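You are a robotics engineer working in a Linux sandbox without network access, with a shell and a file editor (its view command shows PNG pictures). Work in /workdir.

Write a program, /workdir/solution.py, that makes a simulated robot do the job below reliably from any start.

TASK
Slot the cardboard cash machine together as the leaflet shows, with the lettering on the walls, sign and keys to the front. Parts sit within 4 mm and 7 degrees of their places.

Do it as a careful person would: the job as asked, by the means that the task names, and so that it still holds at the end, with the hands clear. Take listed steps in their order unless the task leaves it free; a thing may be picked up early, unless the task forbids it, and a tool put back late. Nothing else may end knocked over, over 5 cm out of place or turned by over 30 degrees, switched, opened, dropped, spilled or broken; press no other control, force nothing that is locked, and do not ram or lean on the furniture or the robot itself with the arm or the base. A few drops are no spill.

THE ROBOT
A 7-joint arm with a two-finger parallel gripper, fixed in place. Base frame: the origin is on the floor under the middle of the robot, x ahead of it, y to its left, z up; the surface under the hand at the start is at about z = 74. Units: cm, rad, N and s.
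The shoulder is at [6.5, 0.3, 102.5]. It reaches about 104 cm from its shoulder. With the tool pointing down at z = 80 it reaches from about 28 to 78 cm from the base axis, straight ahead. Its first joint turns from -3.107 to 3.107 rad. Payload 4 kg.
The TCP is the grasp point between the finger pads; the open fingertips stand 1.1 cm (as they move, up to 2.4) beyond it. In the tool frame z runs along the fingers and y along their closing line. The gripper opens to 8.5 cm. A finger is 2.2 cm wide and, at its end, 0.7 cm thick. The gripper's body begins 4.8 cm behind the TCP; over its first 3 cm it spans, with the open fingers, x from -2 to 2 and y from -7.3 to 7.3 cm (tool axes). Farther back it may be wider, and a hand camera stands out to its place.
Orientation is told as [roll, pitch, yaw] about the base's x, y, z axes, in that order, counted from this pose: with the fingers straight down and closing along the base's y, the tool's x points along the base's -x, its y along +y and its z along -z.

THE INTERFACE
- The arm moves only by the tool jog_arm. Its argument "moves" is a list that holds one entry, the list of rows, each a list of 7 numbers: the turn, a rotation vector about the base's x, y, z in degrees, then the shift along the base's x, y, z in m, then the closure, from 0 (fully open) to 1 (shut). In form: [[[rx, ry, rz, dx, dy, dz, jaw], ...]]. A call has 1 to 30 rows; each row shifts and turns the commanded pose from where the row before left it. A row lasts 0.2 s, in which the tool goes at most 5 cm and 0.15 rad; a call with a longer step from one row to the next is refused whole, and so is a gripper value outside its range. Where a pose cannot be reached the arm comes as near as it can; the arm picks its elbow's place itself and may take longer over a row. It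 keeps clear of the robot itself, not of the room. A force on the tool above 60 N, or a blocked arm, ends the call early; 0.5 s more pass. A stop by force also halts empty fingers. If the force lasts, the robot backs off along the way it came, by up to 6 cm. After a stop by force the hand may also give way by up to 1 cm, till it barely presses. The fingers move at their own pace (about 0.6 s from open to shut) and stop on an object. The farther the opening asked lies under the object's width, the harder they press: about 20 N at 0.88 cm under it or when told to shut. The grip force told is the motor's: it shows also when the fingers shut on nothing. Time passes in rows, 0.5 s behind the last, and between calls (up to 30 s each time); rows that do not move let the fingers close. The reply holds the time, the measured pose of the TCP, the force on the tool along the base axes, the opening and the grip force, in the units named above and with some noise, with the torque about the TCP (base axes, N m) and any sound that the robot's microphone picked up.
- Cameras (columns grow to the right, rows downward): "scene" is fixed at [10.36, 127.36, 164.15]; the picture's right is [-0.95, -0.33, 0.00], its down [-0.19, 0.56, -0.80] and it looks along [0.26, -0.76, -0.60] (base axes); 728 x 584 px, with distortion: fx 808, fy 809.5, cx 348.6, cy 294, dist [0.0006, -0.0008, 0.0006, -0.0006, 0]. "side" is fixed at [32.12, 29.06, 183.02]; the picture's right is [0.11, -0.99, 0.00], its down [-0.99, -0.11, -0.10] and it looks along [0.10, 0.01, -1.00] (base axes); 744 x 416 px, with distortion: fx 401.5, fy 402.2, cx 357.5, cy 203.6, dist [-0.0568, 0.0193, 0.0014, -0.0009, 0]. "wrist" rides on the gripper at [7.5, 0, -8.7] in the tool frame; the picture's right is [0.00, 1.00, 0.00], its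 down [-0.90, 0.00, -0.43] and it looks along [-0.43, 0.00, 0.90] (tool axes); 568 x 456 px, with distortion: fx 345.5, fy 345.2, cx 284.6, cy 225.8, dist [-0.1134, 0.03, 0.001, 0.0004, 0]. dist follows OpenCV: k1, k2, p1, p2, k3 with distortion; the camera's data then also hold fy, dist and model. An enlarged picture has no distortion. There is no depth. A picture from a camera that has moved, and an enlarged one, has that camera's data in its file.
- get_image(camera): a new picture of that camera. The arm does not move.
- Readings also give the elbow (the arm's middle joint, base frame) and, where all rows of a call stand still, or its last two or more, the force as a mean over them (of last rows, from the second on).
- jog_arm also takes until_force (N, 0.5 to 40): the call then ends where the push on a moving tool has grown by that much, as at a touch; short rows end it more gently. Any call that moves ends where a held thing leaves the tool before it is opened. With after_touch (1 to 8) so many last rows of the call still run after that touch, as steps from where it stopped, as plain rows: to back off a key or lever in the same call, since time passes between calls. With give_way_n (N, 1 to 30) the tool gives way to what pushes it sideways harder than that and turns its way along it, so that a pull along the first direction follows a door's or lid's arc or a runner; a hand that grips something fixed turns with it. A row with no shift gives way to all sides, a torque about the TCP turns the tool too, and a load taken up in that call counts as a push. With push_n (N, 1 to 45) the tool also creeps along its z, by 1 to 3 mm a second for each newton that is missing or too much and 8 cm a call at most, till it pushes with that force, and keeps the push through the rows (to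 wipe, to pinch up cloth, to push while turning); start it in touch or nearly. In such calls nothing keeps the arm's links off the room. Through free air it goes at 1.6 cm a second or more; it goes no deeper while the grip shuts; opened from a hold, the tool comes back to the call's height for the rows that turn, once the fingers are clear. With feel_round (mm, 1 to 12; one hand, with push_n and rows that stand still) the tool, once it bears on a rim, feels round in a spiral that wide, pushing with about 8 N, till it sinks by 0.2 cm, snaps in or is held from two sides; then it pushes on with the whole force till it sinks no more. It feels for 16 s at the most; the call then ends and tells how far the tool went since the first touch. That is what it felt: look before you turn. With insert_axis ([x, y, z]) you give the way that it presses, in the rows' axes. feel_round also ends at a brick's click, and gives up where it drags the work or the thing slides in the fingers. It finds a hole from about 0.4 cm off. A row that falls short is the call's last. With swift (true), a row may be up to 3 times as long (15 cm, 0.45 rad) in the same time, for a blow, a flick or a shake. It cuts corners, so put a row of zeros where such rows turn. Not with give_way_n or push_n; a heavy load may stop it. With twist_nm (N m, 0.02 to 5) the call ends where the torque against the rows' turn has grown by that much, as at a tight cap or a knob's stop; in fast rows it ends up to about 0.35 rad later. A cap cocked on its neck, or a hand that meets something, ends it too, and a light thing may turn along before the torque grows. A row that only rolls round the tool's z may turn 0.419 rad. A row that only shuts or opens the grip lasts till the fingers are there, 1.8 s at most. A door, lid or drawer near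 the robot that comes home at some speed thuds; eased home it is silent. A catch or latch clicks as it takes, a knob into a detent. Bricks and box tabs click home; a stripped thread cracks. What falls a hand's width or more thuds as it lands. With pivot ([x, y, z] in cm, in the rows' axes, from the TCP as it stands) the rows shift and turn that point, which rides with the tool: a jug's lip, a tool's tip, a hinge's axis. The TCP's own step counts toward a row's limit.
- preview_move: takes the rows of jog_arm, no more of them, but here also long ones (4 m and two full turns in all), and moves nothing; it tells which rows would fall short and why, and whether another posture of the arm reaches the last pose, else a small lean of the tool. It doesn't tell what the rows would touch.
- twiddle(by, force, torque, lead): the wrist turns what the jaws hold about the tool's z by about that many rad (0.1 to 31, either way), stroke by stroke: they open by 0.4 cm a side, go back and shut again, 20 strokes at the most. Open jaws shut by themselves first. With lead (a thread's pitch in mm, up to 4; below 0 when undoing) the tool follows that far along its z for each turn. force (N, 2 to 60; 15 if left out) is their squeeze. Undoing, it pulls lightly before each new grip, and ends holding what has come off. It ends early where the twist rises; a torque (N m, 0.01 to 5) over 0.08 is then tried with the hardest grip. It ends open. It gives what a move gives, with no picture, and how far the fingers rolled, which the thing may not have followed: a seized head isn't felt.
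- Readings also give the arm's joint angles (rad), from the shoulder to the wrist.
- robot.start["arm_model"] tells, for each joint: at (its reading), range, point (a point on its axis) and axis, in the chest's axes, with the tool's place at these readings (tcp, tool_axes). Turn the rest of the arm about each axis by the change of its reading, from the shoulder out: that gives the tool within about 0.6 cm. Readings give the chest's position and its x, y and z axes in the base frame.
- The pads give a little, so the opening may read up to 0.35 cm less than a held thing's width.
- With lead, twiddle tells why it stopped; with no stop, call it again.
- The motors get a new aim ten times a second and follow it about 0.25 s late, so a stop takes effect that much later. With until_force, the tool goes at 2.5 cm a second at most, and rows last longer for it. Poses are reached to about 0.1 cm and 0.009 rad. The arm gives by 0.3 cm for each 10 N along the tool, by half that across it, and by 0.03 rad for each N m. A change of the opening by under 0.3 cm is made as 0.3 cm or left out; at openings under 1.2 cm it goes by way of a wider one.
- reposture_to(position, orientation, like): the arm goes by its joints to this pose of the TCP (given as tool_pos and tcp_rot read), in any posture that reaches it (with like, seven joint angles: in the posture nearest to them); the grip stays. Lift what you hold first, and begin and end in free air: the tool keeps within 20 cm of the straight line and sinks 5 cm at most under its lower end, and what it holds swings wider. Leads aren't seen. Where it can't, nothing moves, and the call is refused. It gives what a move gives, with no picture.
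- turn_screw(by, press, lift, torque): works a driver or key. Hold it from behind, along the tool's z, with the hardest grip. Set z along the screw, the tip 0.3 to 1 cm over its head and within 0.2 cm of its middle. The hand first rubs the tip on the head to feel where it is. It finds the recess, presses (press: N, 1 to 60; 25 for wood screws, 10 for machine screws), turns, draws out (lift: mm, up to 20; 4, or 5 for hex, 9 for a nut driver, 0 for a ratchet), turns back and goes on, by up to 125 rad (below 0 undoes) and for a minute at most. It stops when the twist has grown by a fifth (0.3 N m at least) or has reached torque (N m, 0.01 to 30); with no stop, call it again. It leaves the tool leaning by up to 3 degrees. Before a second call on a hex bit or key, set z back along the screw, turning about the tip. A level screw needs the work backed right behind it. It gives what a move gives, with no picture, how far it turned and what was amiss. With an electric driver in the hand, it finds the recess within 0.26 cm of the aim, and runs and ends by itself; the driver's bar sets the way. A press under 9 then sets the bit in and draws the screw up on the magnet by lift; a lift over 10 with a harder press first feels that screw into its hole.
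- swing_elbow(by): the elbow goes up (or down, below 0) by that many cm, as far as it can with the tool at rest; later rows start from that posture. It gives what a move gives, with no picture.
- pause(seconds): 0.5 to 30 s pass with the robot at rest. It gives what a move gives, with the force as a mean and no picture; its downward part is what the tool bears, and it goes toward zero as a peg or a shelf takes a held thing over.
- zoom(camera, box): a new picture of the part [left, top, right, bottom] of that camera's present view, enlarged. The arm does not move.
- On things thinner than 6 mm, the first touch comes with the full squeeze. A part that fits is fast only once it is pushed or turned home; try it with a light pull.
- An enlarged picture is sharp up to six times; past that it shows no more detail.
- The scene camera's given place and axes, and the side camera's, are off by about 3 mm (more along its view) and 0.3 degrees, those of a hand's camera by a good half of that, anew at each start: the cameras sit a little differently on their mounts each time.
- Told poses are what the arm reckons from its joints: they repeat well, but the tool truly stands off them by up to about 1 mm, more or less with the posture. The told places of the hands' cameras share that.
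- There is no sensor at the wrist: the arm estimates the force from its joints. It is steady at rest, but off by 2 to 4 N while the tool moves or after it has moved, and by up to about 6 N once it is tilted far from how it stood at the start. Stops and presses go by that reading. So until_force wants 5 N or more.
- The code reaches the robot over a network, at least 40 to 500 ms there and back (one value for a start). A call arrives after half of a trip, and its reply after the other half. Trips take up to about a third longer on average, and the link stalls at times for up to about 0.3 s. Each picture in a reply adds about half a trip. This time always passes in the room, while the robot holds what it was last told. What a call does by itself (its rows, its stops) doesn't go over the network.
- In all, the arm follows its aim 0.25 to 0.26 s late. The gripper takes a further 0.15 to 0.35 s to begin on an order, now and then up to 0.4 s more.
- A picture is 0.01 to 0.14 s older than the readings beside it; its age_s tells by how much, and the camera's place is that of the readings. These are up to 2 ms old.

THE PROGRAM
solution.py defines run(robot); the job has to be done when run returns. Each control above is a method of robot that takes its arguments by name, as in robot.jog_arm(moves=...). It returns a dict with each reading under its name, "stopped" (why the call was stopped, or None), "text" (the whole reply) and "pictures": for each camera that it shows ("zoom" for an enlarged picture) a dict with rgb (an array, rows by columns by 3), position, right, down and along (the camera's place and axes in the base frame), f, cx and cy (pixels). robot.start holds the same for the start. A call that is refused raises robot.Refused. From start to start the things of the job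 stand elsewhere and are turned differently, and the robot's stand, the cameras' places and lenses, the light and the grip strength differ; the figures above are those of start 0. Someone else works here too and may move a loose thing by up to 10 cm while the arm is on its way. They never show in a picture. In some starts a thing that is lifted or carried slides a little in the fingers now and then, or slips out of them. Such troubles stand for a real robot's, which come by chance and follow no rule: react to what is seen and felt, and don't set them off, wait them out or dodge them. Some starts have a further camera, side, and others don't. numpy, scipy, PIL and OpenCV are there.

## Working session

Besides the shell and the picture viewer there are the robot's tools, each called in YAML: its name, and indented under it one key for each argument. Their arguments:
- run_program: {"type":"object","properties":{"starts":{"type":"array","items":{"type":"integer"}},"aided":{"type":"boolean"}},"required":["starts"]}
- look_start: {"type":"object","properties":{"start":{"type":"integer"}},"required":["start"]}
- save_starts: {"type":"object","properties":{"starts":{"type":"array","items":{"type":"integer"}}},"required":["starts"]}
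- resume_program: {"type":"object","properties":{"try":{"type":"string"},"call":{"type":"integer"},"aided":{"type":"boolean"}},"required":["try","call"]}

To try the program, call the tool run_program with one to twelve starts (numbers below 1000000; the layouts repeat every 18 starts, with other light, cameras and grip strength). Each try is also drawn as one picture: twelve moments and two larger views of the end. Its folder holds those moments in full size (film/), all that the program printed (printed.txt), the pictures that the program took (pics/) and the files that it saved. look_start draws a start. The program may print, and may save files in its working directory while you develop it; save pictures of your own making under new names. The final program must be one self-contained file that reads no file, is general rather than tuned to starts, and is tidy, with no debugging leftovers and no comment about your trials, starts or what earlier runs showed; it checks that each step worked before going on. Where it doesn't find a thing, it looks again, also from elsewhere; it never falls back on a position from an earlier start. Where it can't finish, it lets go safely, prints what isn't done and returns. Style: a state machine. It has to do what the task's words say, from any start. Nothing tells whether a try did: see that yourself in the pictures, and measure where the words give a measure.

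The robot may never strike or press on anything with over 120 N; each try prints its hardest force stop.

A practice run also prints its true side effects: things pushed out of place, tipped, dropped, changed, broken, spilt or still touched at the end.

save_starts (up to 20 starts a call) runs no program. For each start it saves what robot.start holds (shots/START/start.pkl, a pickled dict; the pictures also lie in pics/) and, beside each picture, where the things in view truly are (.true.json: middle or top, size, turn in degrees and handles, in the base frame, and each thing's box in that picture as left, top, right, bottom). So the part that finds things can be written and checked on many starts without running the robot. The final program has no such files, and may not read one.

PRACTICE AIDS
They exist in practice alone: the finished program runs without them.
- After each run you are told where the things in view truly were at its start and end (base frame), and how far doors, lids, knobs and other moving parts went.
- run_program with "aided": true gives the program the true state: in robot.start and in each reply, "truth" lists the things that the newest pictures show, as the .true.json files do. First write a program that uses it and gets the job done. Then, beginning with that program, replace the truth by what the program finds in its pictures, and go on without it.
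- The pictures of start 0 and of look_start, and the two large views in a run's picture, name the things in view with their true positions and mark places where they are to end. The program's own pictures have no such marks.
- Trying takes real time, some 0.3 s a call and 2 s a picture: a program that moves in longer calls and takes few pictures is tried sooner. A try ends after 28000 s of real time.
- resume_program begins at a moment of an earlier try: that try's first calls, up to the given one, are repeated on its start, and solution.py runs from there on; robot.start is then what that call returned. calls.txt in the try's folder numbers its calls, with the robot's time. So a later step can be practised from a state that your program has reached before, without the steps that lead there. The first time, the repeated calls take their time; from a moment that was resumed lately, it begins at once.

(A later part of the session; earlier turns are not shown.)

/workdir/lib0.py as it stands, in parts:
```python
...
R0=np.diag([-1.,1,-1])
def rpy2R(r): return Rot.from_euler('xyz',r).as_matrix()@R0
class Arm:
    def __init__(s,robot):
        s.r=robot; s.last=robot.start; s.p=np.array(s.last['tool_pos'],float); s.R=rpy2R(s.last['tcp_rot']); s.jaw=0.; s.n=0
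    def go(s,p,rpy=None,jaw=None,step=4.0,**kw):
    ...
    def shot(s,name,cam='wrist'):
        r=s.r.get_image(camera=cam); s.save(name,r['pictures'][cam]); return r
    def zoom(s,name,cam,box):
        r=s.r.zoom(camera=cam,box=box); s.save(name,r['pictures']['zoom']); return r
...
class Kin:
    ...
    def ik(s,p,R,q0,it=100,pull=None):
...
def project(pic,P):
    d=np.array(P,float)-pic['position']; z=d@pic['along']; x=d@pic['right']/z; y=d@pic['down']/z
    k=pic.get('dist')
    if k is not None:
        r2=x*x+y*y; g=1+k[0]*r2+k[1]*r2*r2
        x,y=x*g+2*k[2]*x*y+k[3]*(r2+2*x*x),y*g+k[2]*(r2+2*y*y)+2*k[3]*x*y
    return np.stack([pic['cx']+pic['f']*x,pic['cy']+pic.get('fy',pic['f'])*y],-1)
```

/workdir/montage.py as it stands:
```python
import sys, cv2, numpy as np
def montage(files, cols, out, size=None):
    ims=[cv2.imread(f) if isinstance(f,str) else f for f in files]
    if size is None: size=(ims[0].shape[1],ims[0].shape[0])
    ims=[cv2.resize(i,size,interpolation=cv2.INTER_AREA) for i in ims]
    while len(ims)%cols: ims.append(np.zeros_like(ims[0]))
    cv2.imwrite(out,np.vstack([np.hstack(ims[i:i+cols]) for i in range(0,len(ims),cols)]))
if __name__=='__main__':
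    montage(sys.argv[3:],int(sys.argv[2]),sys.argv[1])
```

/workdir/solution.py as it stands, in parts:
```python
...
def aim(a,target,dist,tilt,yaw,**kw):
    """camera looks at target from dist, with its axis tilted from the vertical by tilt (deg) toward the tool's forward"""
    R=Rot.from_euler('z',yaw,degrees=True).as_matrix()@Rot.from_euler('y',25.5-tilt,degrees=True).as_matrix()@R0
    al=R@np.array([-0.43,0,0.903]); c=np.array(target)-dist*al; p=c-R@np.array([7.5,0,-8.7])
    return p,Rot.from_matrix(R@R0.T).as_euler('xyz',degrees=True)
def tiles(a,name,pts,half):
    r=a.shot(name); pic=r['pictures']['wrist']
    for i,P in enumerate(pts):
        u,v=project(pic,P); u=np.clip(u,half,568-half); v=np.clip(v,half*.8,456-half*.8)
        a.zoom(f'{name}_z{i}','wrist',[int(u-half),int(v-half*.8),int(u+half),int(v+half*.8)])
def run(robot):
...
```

View /workdir/v/m1.png

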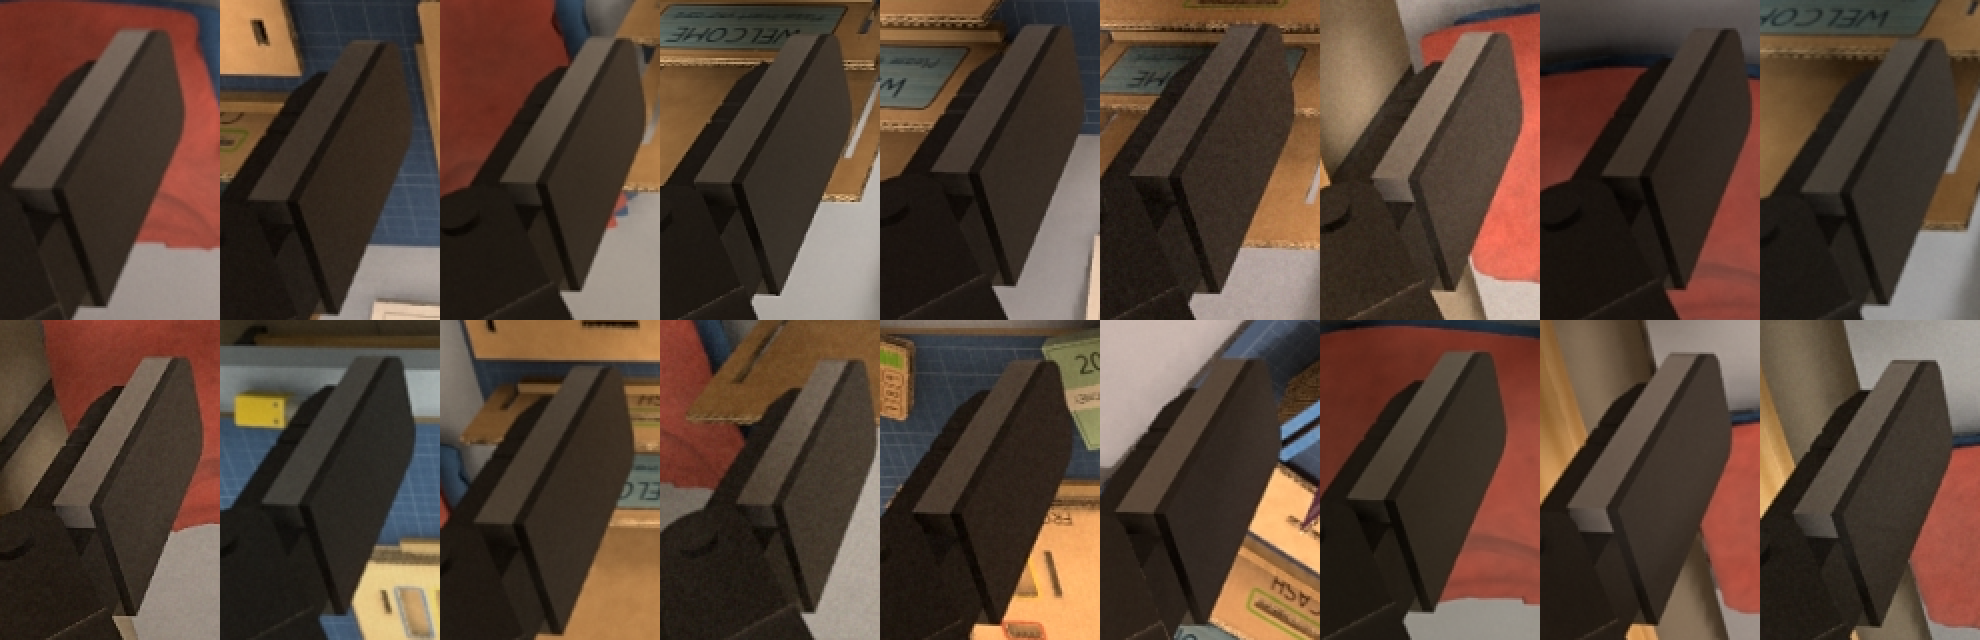

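```bash
cd /workdir; python3 -c "
from montage import *
import glob
d=sorted(glob.glob('runs/*'))[-1]
L=lambda n:cv2.imread(f'{d}/{n}.png')[::-1,::-1]
montage([L(n) for n in ['base','base_z0','base_z1','base_z2','base_z3','base_z4']],3,'v/m1.png')
montage([L(n) for n in ['roof','roof_z0','roof_z1','roof_z2','walls','walls_z0','walls_z1','walls_z2','walls_z3']],3,'v/m2.png')
"
```

```text
(no output)
```

View /workdir/v/m1.png

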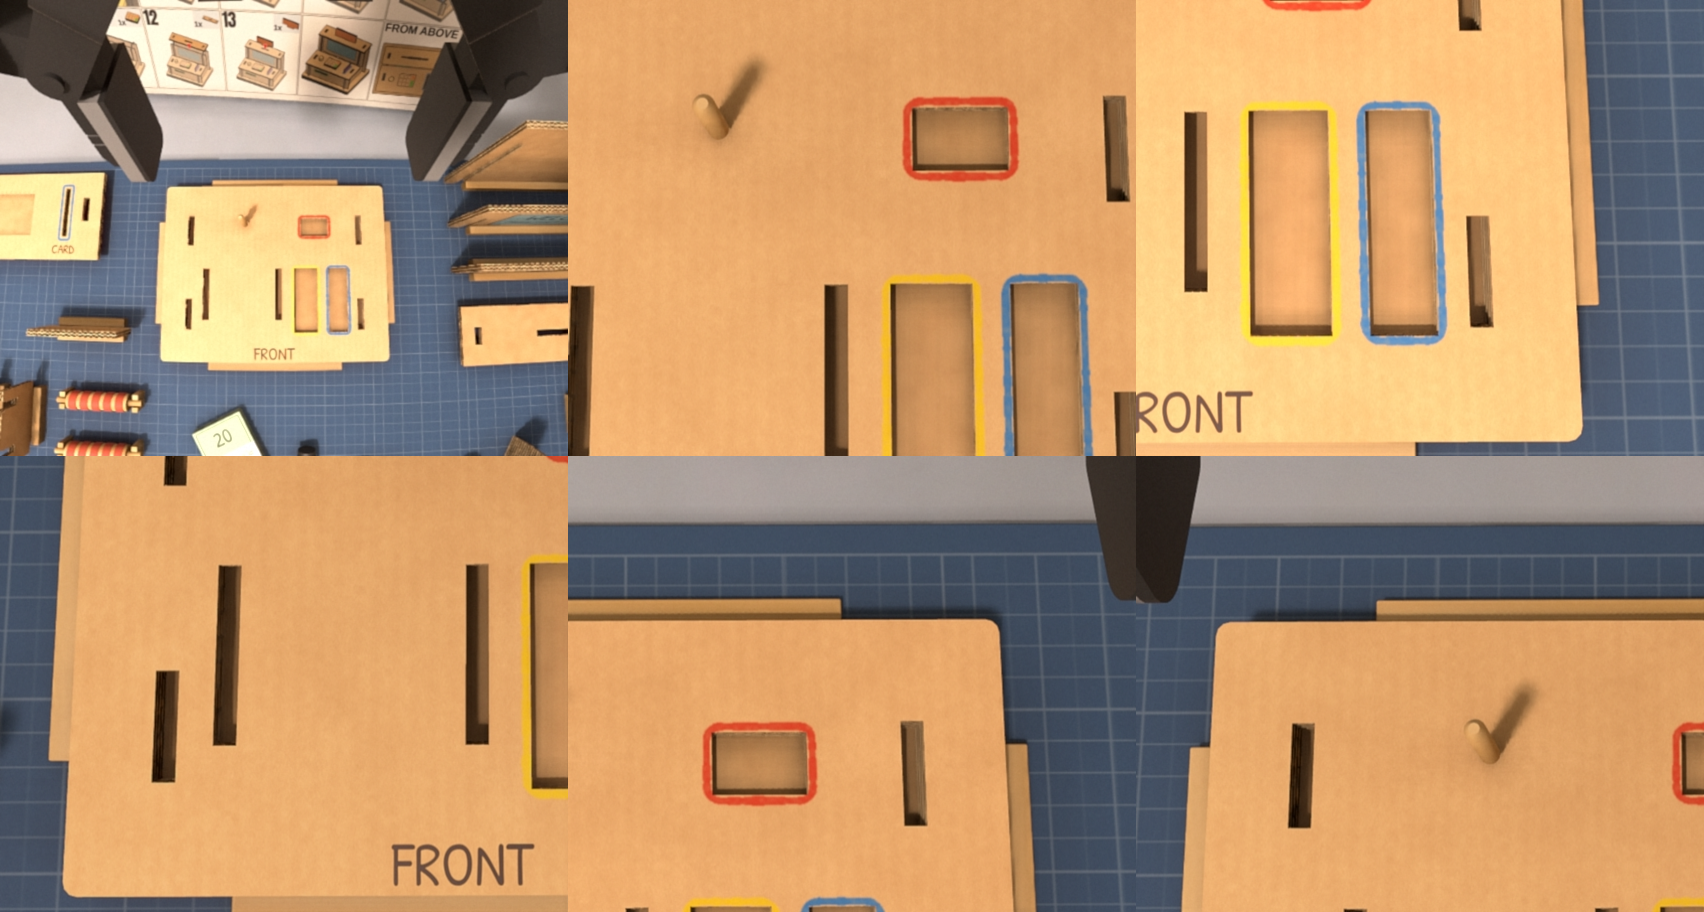

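View /workdir/v/m2.png

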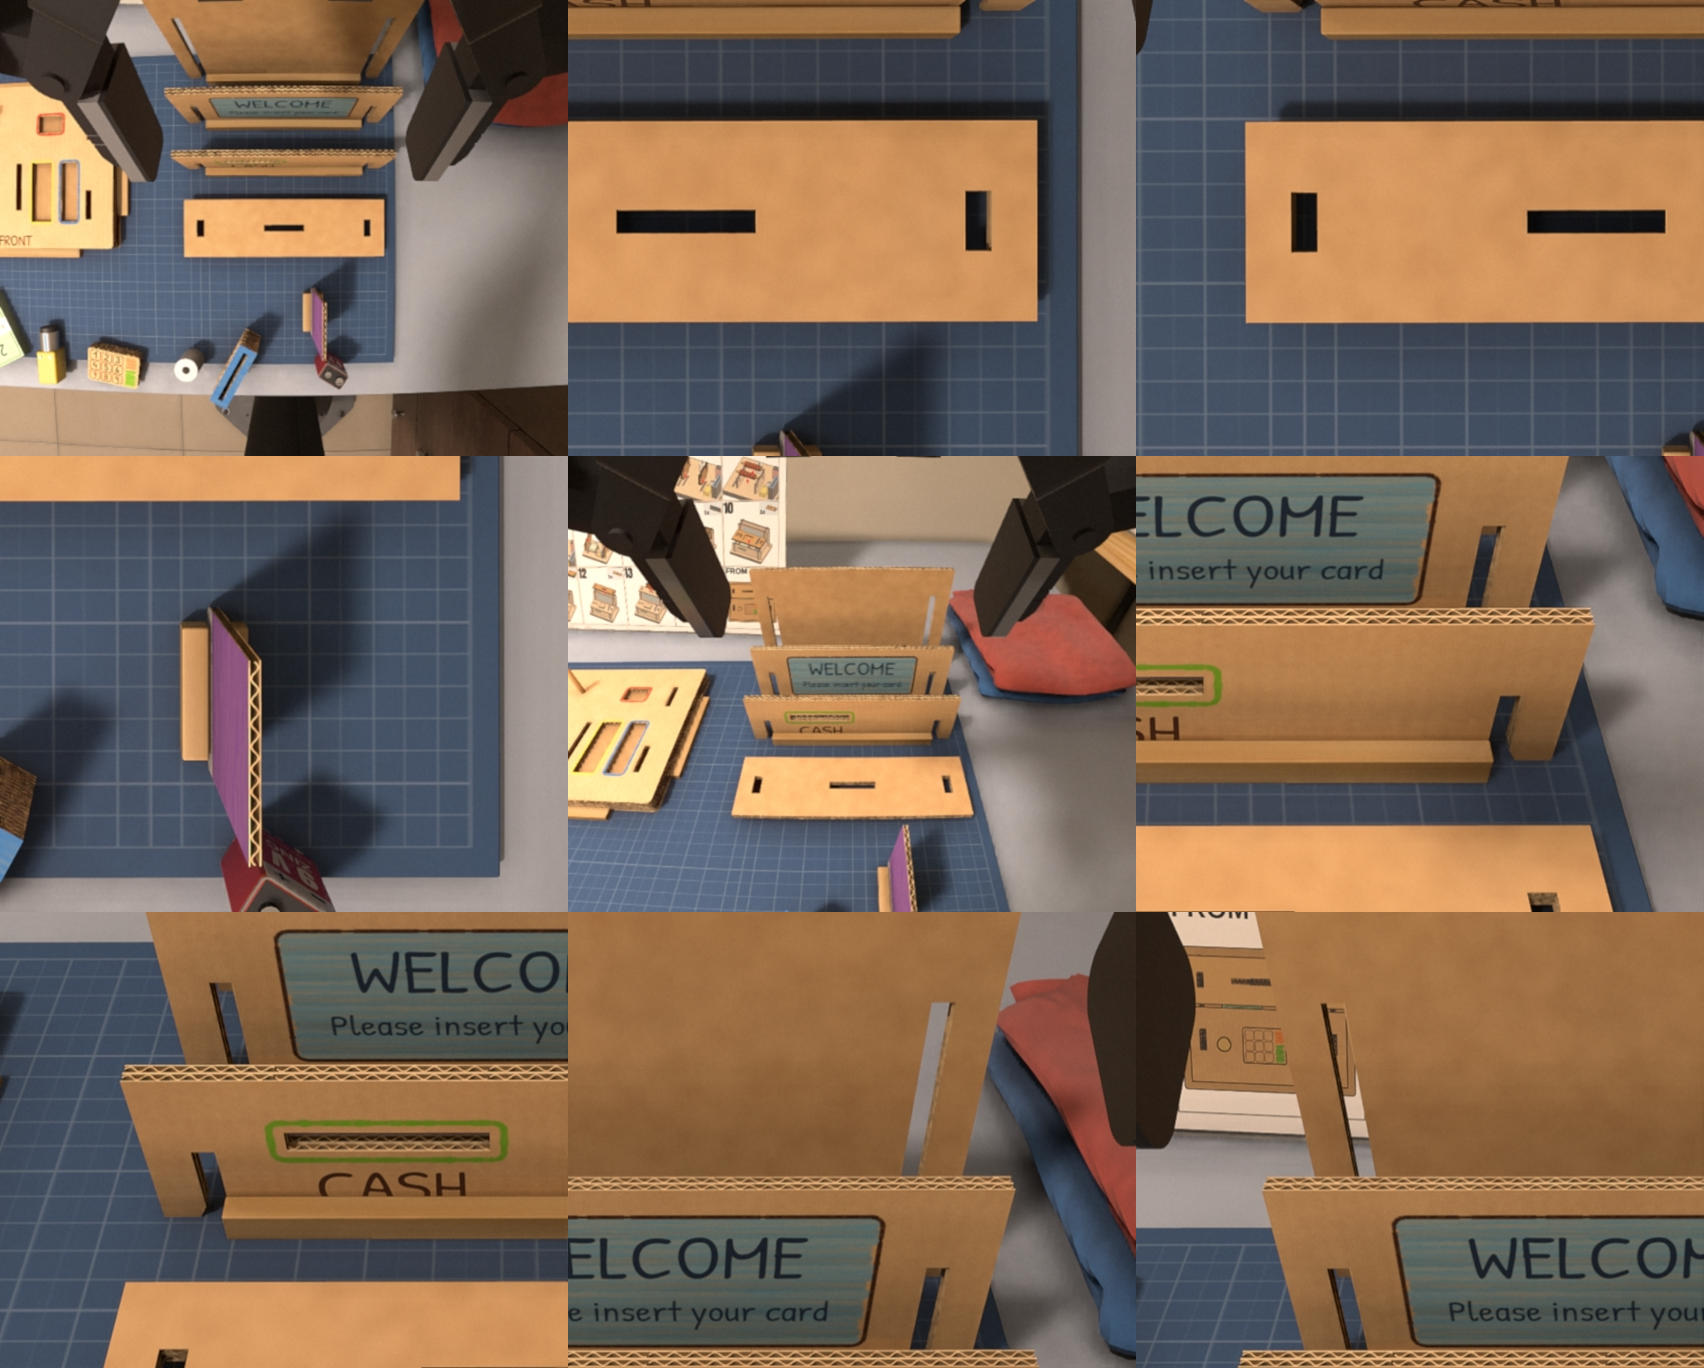

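```bash
cd /workdir; cat >> lib0.py <<'E'
def aim(target,dist,tilt,yaw):
    """camera looks at target from dist, with its axis tilted from the vertical by tilt (deg) toward the tool's forward"""
    R=Rot.from_euler('z',yaw,degrees=True).as_matrix()@Rot.from_euler('y',25.5-tilt,degrees=True).as_matrix()@R0
    al=R@np.array([-0.43,0,0.903]); c=np.array(target)-dist*al; p=c-R@np.array([7.5,0,-8.7])
    return p,Rot.from_matrix(R@R0.T).as_euler('xyz',degrees=True)
def tiles(a,name,pts,half):
    r=a.shot(name); pic=r['pictures']['wrist']
    for i,P in enumerate(pts):
        u,v=project(pic,P); u=np.clip(u,half,568-half); v=np.clip(v,half*.8,456-half*.8)
        a.zoom(f'{name}_z{i}','wrist',[int(u-half),int(v-half*.8),int(u+half),int(v+half*.8)])
def bestq(k,p,R,qnow):
    best=None
    az=np.arctan2(p[1],p[0]-6)
    for e in (0,.5,-.5,1,-1):
      for q7 in (-2,0,2):
        q,ep,er=k.ik(np.array(p,float),R,[az+e*.5,.6,e,1.2,-e*.5,1.2,q7],it=60)
        if ep<.05 and er<.003:
            m=np.minimum(q-k.rng[:,0],k.rng[:,1]-q).min()
            c=np.abs(q-qnow).sum()*.2+abs(q[2])-4*min(m,.3)
            if best is None or c<best[0]: best=(c,q)
    return None if best is None else best[1]
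def hop(a,p,rpy):
    k=Kin(a.r.start); R=rpy2R(np.radians(rpy)); q=bestq(k,p,R,np.array(a.last['joint angles']))
    if q is None: print('UNREACHABLE',p,rpy); return False
    try: a.last=a.r.reposture_to(position=list(map(float,p)),orientation=list(map(float,np.radians(rpy))),like=list(map(float,q)))
    except a.r.Refused as e: print('refused',e); return False
    a.p=np.array(p,float); a.R=R; print('hop',np.round(p,1),np.round(rpy),np.round(q,2),a.last['tool_pos'],a.last['joint angles'],a.last['t']); return True
E
cat lib0.py > solution.py; cat >> solution.py <<'E'
def run(robot):
    a=Arm(robot)
    a.go([44,0,112])
    hop(a,[50,28,108],[0,0,0])
    if hop(a,*aim([61,57,76],36,30,45)): tiles(a,'deck',[[61,y,76] for y in (52,62)],80)
    if hop(a,*aim([43,48,76],34,15,30)): tiles(a,'roll',[[40,47,76],[40,56,78],[49,46,78]],80)
    if hop(a,*aim([41,57,78],34,50,90)): tiles(a,'bear',[[40,54.3,77.5],[38,63,80],[47,63,87],[47,63,79]],80)
    if hop(a,*aim([43,63,82],40,55,90)): tiles(a,'side',[[40,54.3,77.5],[38,63,80],[47,63,87],[47,63,79]],80)
    if hop(a,*aim([49,46,77],34,50,0)): tiles(a,'sign',[[49,46,77],[40,46,77]],60)
    if hop(a,*aim([61,52,76],40,65,70)): tiles(a,'deck2',[[61,y,76] for y in (50,62)],60)
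    if hop(a,*aim([41,60,78],36,22,75)): tiles(a,'top',[[40,56,78],[38,65,81],[48,65,88]],80)
    if hop(a,*aim([34,20,75],28,10,0)): tiles(a,'loose',[[34.4,25.8,75.7],[33.3,18.5,75.4],[36.6,33,75.4],[34,9.9,76.3]],50)
    if hop(a,*aim([34,2,77],28,30,-90)): tiles(a,'loose2',[[34.4,4.8,77.5],[34,-4.7,77.2]],60)
    a.zoom('sc_deck','scene',[100,370,250,510]); a.zoom('sc_side','scene',[180,395,350,550])
E
```

```text
(no output)
```

run_program:
  starts: [0]

```text
start 0: the program ran to its end; ended at 77 s after 48 calls; force stops 0; side effects: none; picture: runs/006_start0/film.png
truly, at the start (base frame, cm): yellow motor middle [34.4, 25.8, 75.7], turned 2.0 degrees; red battery middle [34.0, -4.7, 77.2], turned -123.0 degrees; card sleeve middle [34.4, 4.8, 77.5], turned 61.0 degrees; white receipt roll middle [34.0, 9.9, 76.3], turned -178.0 degrees; roller bearer middle [40.0, 58.5, 77.4], turned 0.0 degrees; roller bearer middle [40.0, 54.3, 77.4], turned 0.0 degrees; note roller middle [37.0, 46.5, 76.3], turned 0.0 degrees; note roller middle [42.0, 46.5, 76.3], turned 0.0 degrees; play money bundle middle [36.6, 33.0, 75.4], turned 117.0 degrees; side wall middle [43.0, 67.5, 82.9], turned 0.0 degrees; side wall middle [43.0, 63.0, 82.9], turned 0.0 degrees; front wall middle [55.0, 0.0, 77.8], turned -90.0 degrees; back wall middle [65.0, 0.0, 81.8], turned -90.0 degrees; screen panel middle [60.0, 0.0, 78.8], turned -90.0 degrees; deck panel middle [60.8, 57.5, 77.0], turned -90.0 degrees; key block middle [33.3, 18.5, 75.4], turned -102.0 degrees
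truly, at the end (base frame, cm): yellow motor middle [34.4, 25.8, 75.7], turned 2.0 degrees; red battery middle [34.0, -4.7, 77.2], turned -123.0 degrees; card sleeve middle [34.4, 4.8, 77.5], turned 61.0 degrees; white receipt roll middle [34.0, 9.9, 76.3], turned -178.0 degrees; roller bearer middle [40.0, 58.5, 77.4], turned 0.0 degrees; roller bearer middle [40.0, 54.3, 77.4], turned 0.0 degrees; note roller middle [37.0, 46.5, 76.3], turned 0.0 degrees; note roller middle [42.0, 46.5, 76.3], turned 0.0 degrees; play money bundle middle [36.6, 33.0, 75.4], turned 117.0 degrees; side wall middle [43.0, 67.5, 82.9], turned 0.0 degrees; side wall middle [43.0, 63.0, 82.9], turned 0.0 degrees; front wall middle [55.0, 0.0, 77.8], turned -90.0 degrees; back wall middle [65.0, 0.0, 81.8], turned -90.0 degrees; screen panel middle [60.0, 0.0, 78.8], turned -90.0 degrees; deck panel middle [60.8, 57.5, 77.0], turned -90.0 degrees; key block middle [33.3, 18.5, 75.4], turned -102.0 degrees
go [ 44.   0. 112.] None -> [43.94, -0.05, 112.03] [0.0, -0.002, 0.0] None []
hop [ 50  28 108] [0 0 0] [ 0.49  0.52 -0.14  1.06  0.07  1.57  2.53] [50.02, 28.01, 108.0] [0.485, 0.525, -0.152, 1.052, 0.075, 1.573, 2.529] 6.2
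hop [54.1 50.1 99.1] [-0. -4. 45.] [ 0.72  1.06 -0.55  0.34  0.5   1.7   3.02] [53.99, 50.06, 99.06] [0.73, 1.065, -0.518, 0.335, 0.464, 1.703, 3.032] 8.8
hop [40.4 46.5 98.9] [ 0. 11. 30.] [ 0.84  0.86 -0.18  0.74  0.06  1.71  2.7 ] [40.35, 46.46, 98.95] [0.838, 0.855, -0.175, 0.752, 0.054, 1.707, 2.707] 11.2
hop [41.  41.4 95.1] [  0. -24.  90.] [ 0.65  0.46 -0.04  1.68 -0.45  0.77 -1.97] [40.98, 41.41, 95.08] [0.679, 0.459, -0.007, 1.682, -0.469, 0.775, -1.948] 25.9
hop [ 43.   41.1 101.1] [ -0. -29.  90.] [ 0.54  0.41 -0.1   1.6  -0.49  0.89 -1.93] [43.04, 41.08, 101.12] [0.552, 0.407, -0.082, 1.595, -0.496, 0.885, -1.927] 27.7
hop [33.4 46.  94.1] [  0. -25.   0.] [1.34 0.53 0.12 1.59 0.44 0.92 1.65] [33.39, 46.0, 94.05] [1.302, 0.534, 0.061, 1.587, 0.471, 0.935, 1.621] 39.2
hop [52.5 28.6 91. ] [  0. -39.  70.] [ 0.25  0.52  0.    1.93 -1.18  0.61 -1.19] [52.48, 28.59, 91.01] [0.246, 0.52, 0.002, 1.925, -1.171, 0.614, -1.197] 48.5
hop [ 39.3  53.7 102.3] [ 0.  4. 75.] [ 1.06  0.94  0.19  0.43 -0.14  1.83 -2.81] [39.27, 53.74, 102.2] [1.066, 0.949, 0.223, 0.426, -0.168, 1.836, -2.803] 54.3
hop [34.1 20.  92.2] [ 0. 16.  0.] [ 0.36  0.41 -0.19  1.82 -0.07  1.15  2.63] [34.04, 19.97, 92.23] [0.34, 0.417, -0.216, 1.813, -0.061, 1.152, 2.625] 71.4
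hop [34.   7.8 93.2] [  0.  -4. -90.] [0.49 0.13 0.16 2.14 0.07 0.9  1.2 ] [33.97, 7.84, 93.2] [0.461, 0.134, 0.126, 2.133, 0.075, 0.906, 1.187] 76.9
```

```bash
cd /workdir; cat > mv.py <<'E'
import sys,glob,os
from montage import *
# usage: mv.py out cols rundir|- names...
out,cols,d=sys.argv[1],int(sys.argv[2]),sys.argv[3]
d=sorted(glob.glob('runs/*'))[-1] if d=='-' else glob.glob(f'runs/{d}*')[0]
fs=[]
for n in sys.argv[4:]: fs+=sorted(glob.glob(f'{d}/{n}.png'))
print([os.path.basename(f) for f in fs])
montage([cv2.imread(f)[::-1,::-1] if 'sc_' not in f else cv2.imread(f) for f in fs],cols,f'v/{out}.png',(568,456))
E
python3 mv.py m1 3 - 'deck*' 'sc_*'; python3 mv.py m2 3 - 'bear*' 'side_z[123]' 'side'; python3 mv.py m3 3 - 'roll_*' 'sign_*' 'top*';  python3 mv.py m4 3 - 'loose*'
```

```text
['deck.png', 'deck2.png', 'deck2_z0.png', 'deck2_z1.png', 'deck_z0.png', 'deck_z1.png', 'sc_deck.png', 'sc_side.png']
['bear.png', 'bear_z0.png', 'bear_z1.png', 'bear_z2.png', 'bear_z3.png', 'side_z1.png', 'side_z2.png', 'side_z3.png', 'side.png']
['roll_z0.png', 'roll_z1.png', 'roll_z2.png', 'sign_z0.png', 'sign_z1.png', 'top.png', 'top_z0.png', 'top_z1.png', 'top_z2.png']
['loose.png', 'loose2.png', 'loose2_z0.png', 'loose2_z1.png', 'loose_z0.png', 'loose_z1.png', 'loose_z2.png', 'loose_z3.png']
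```

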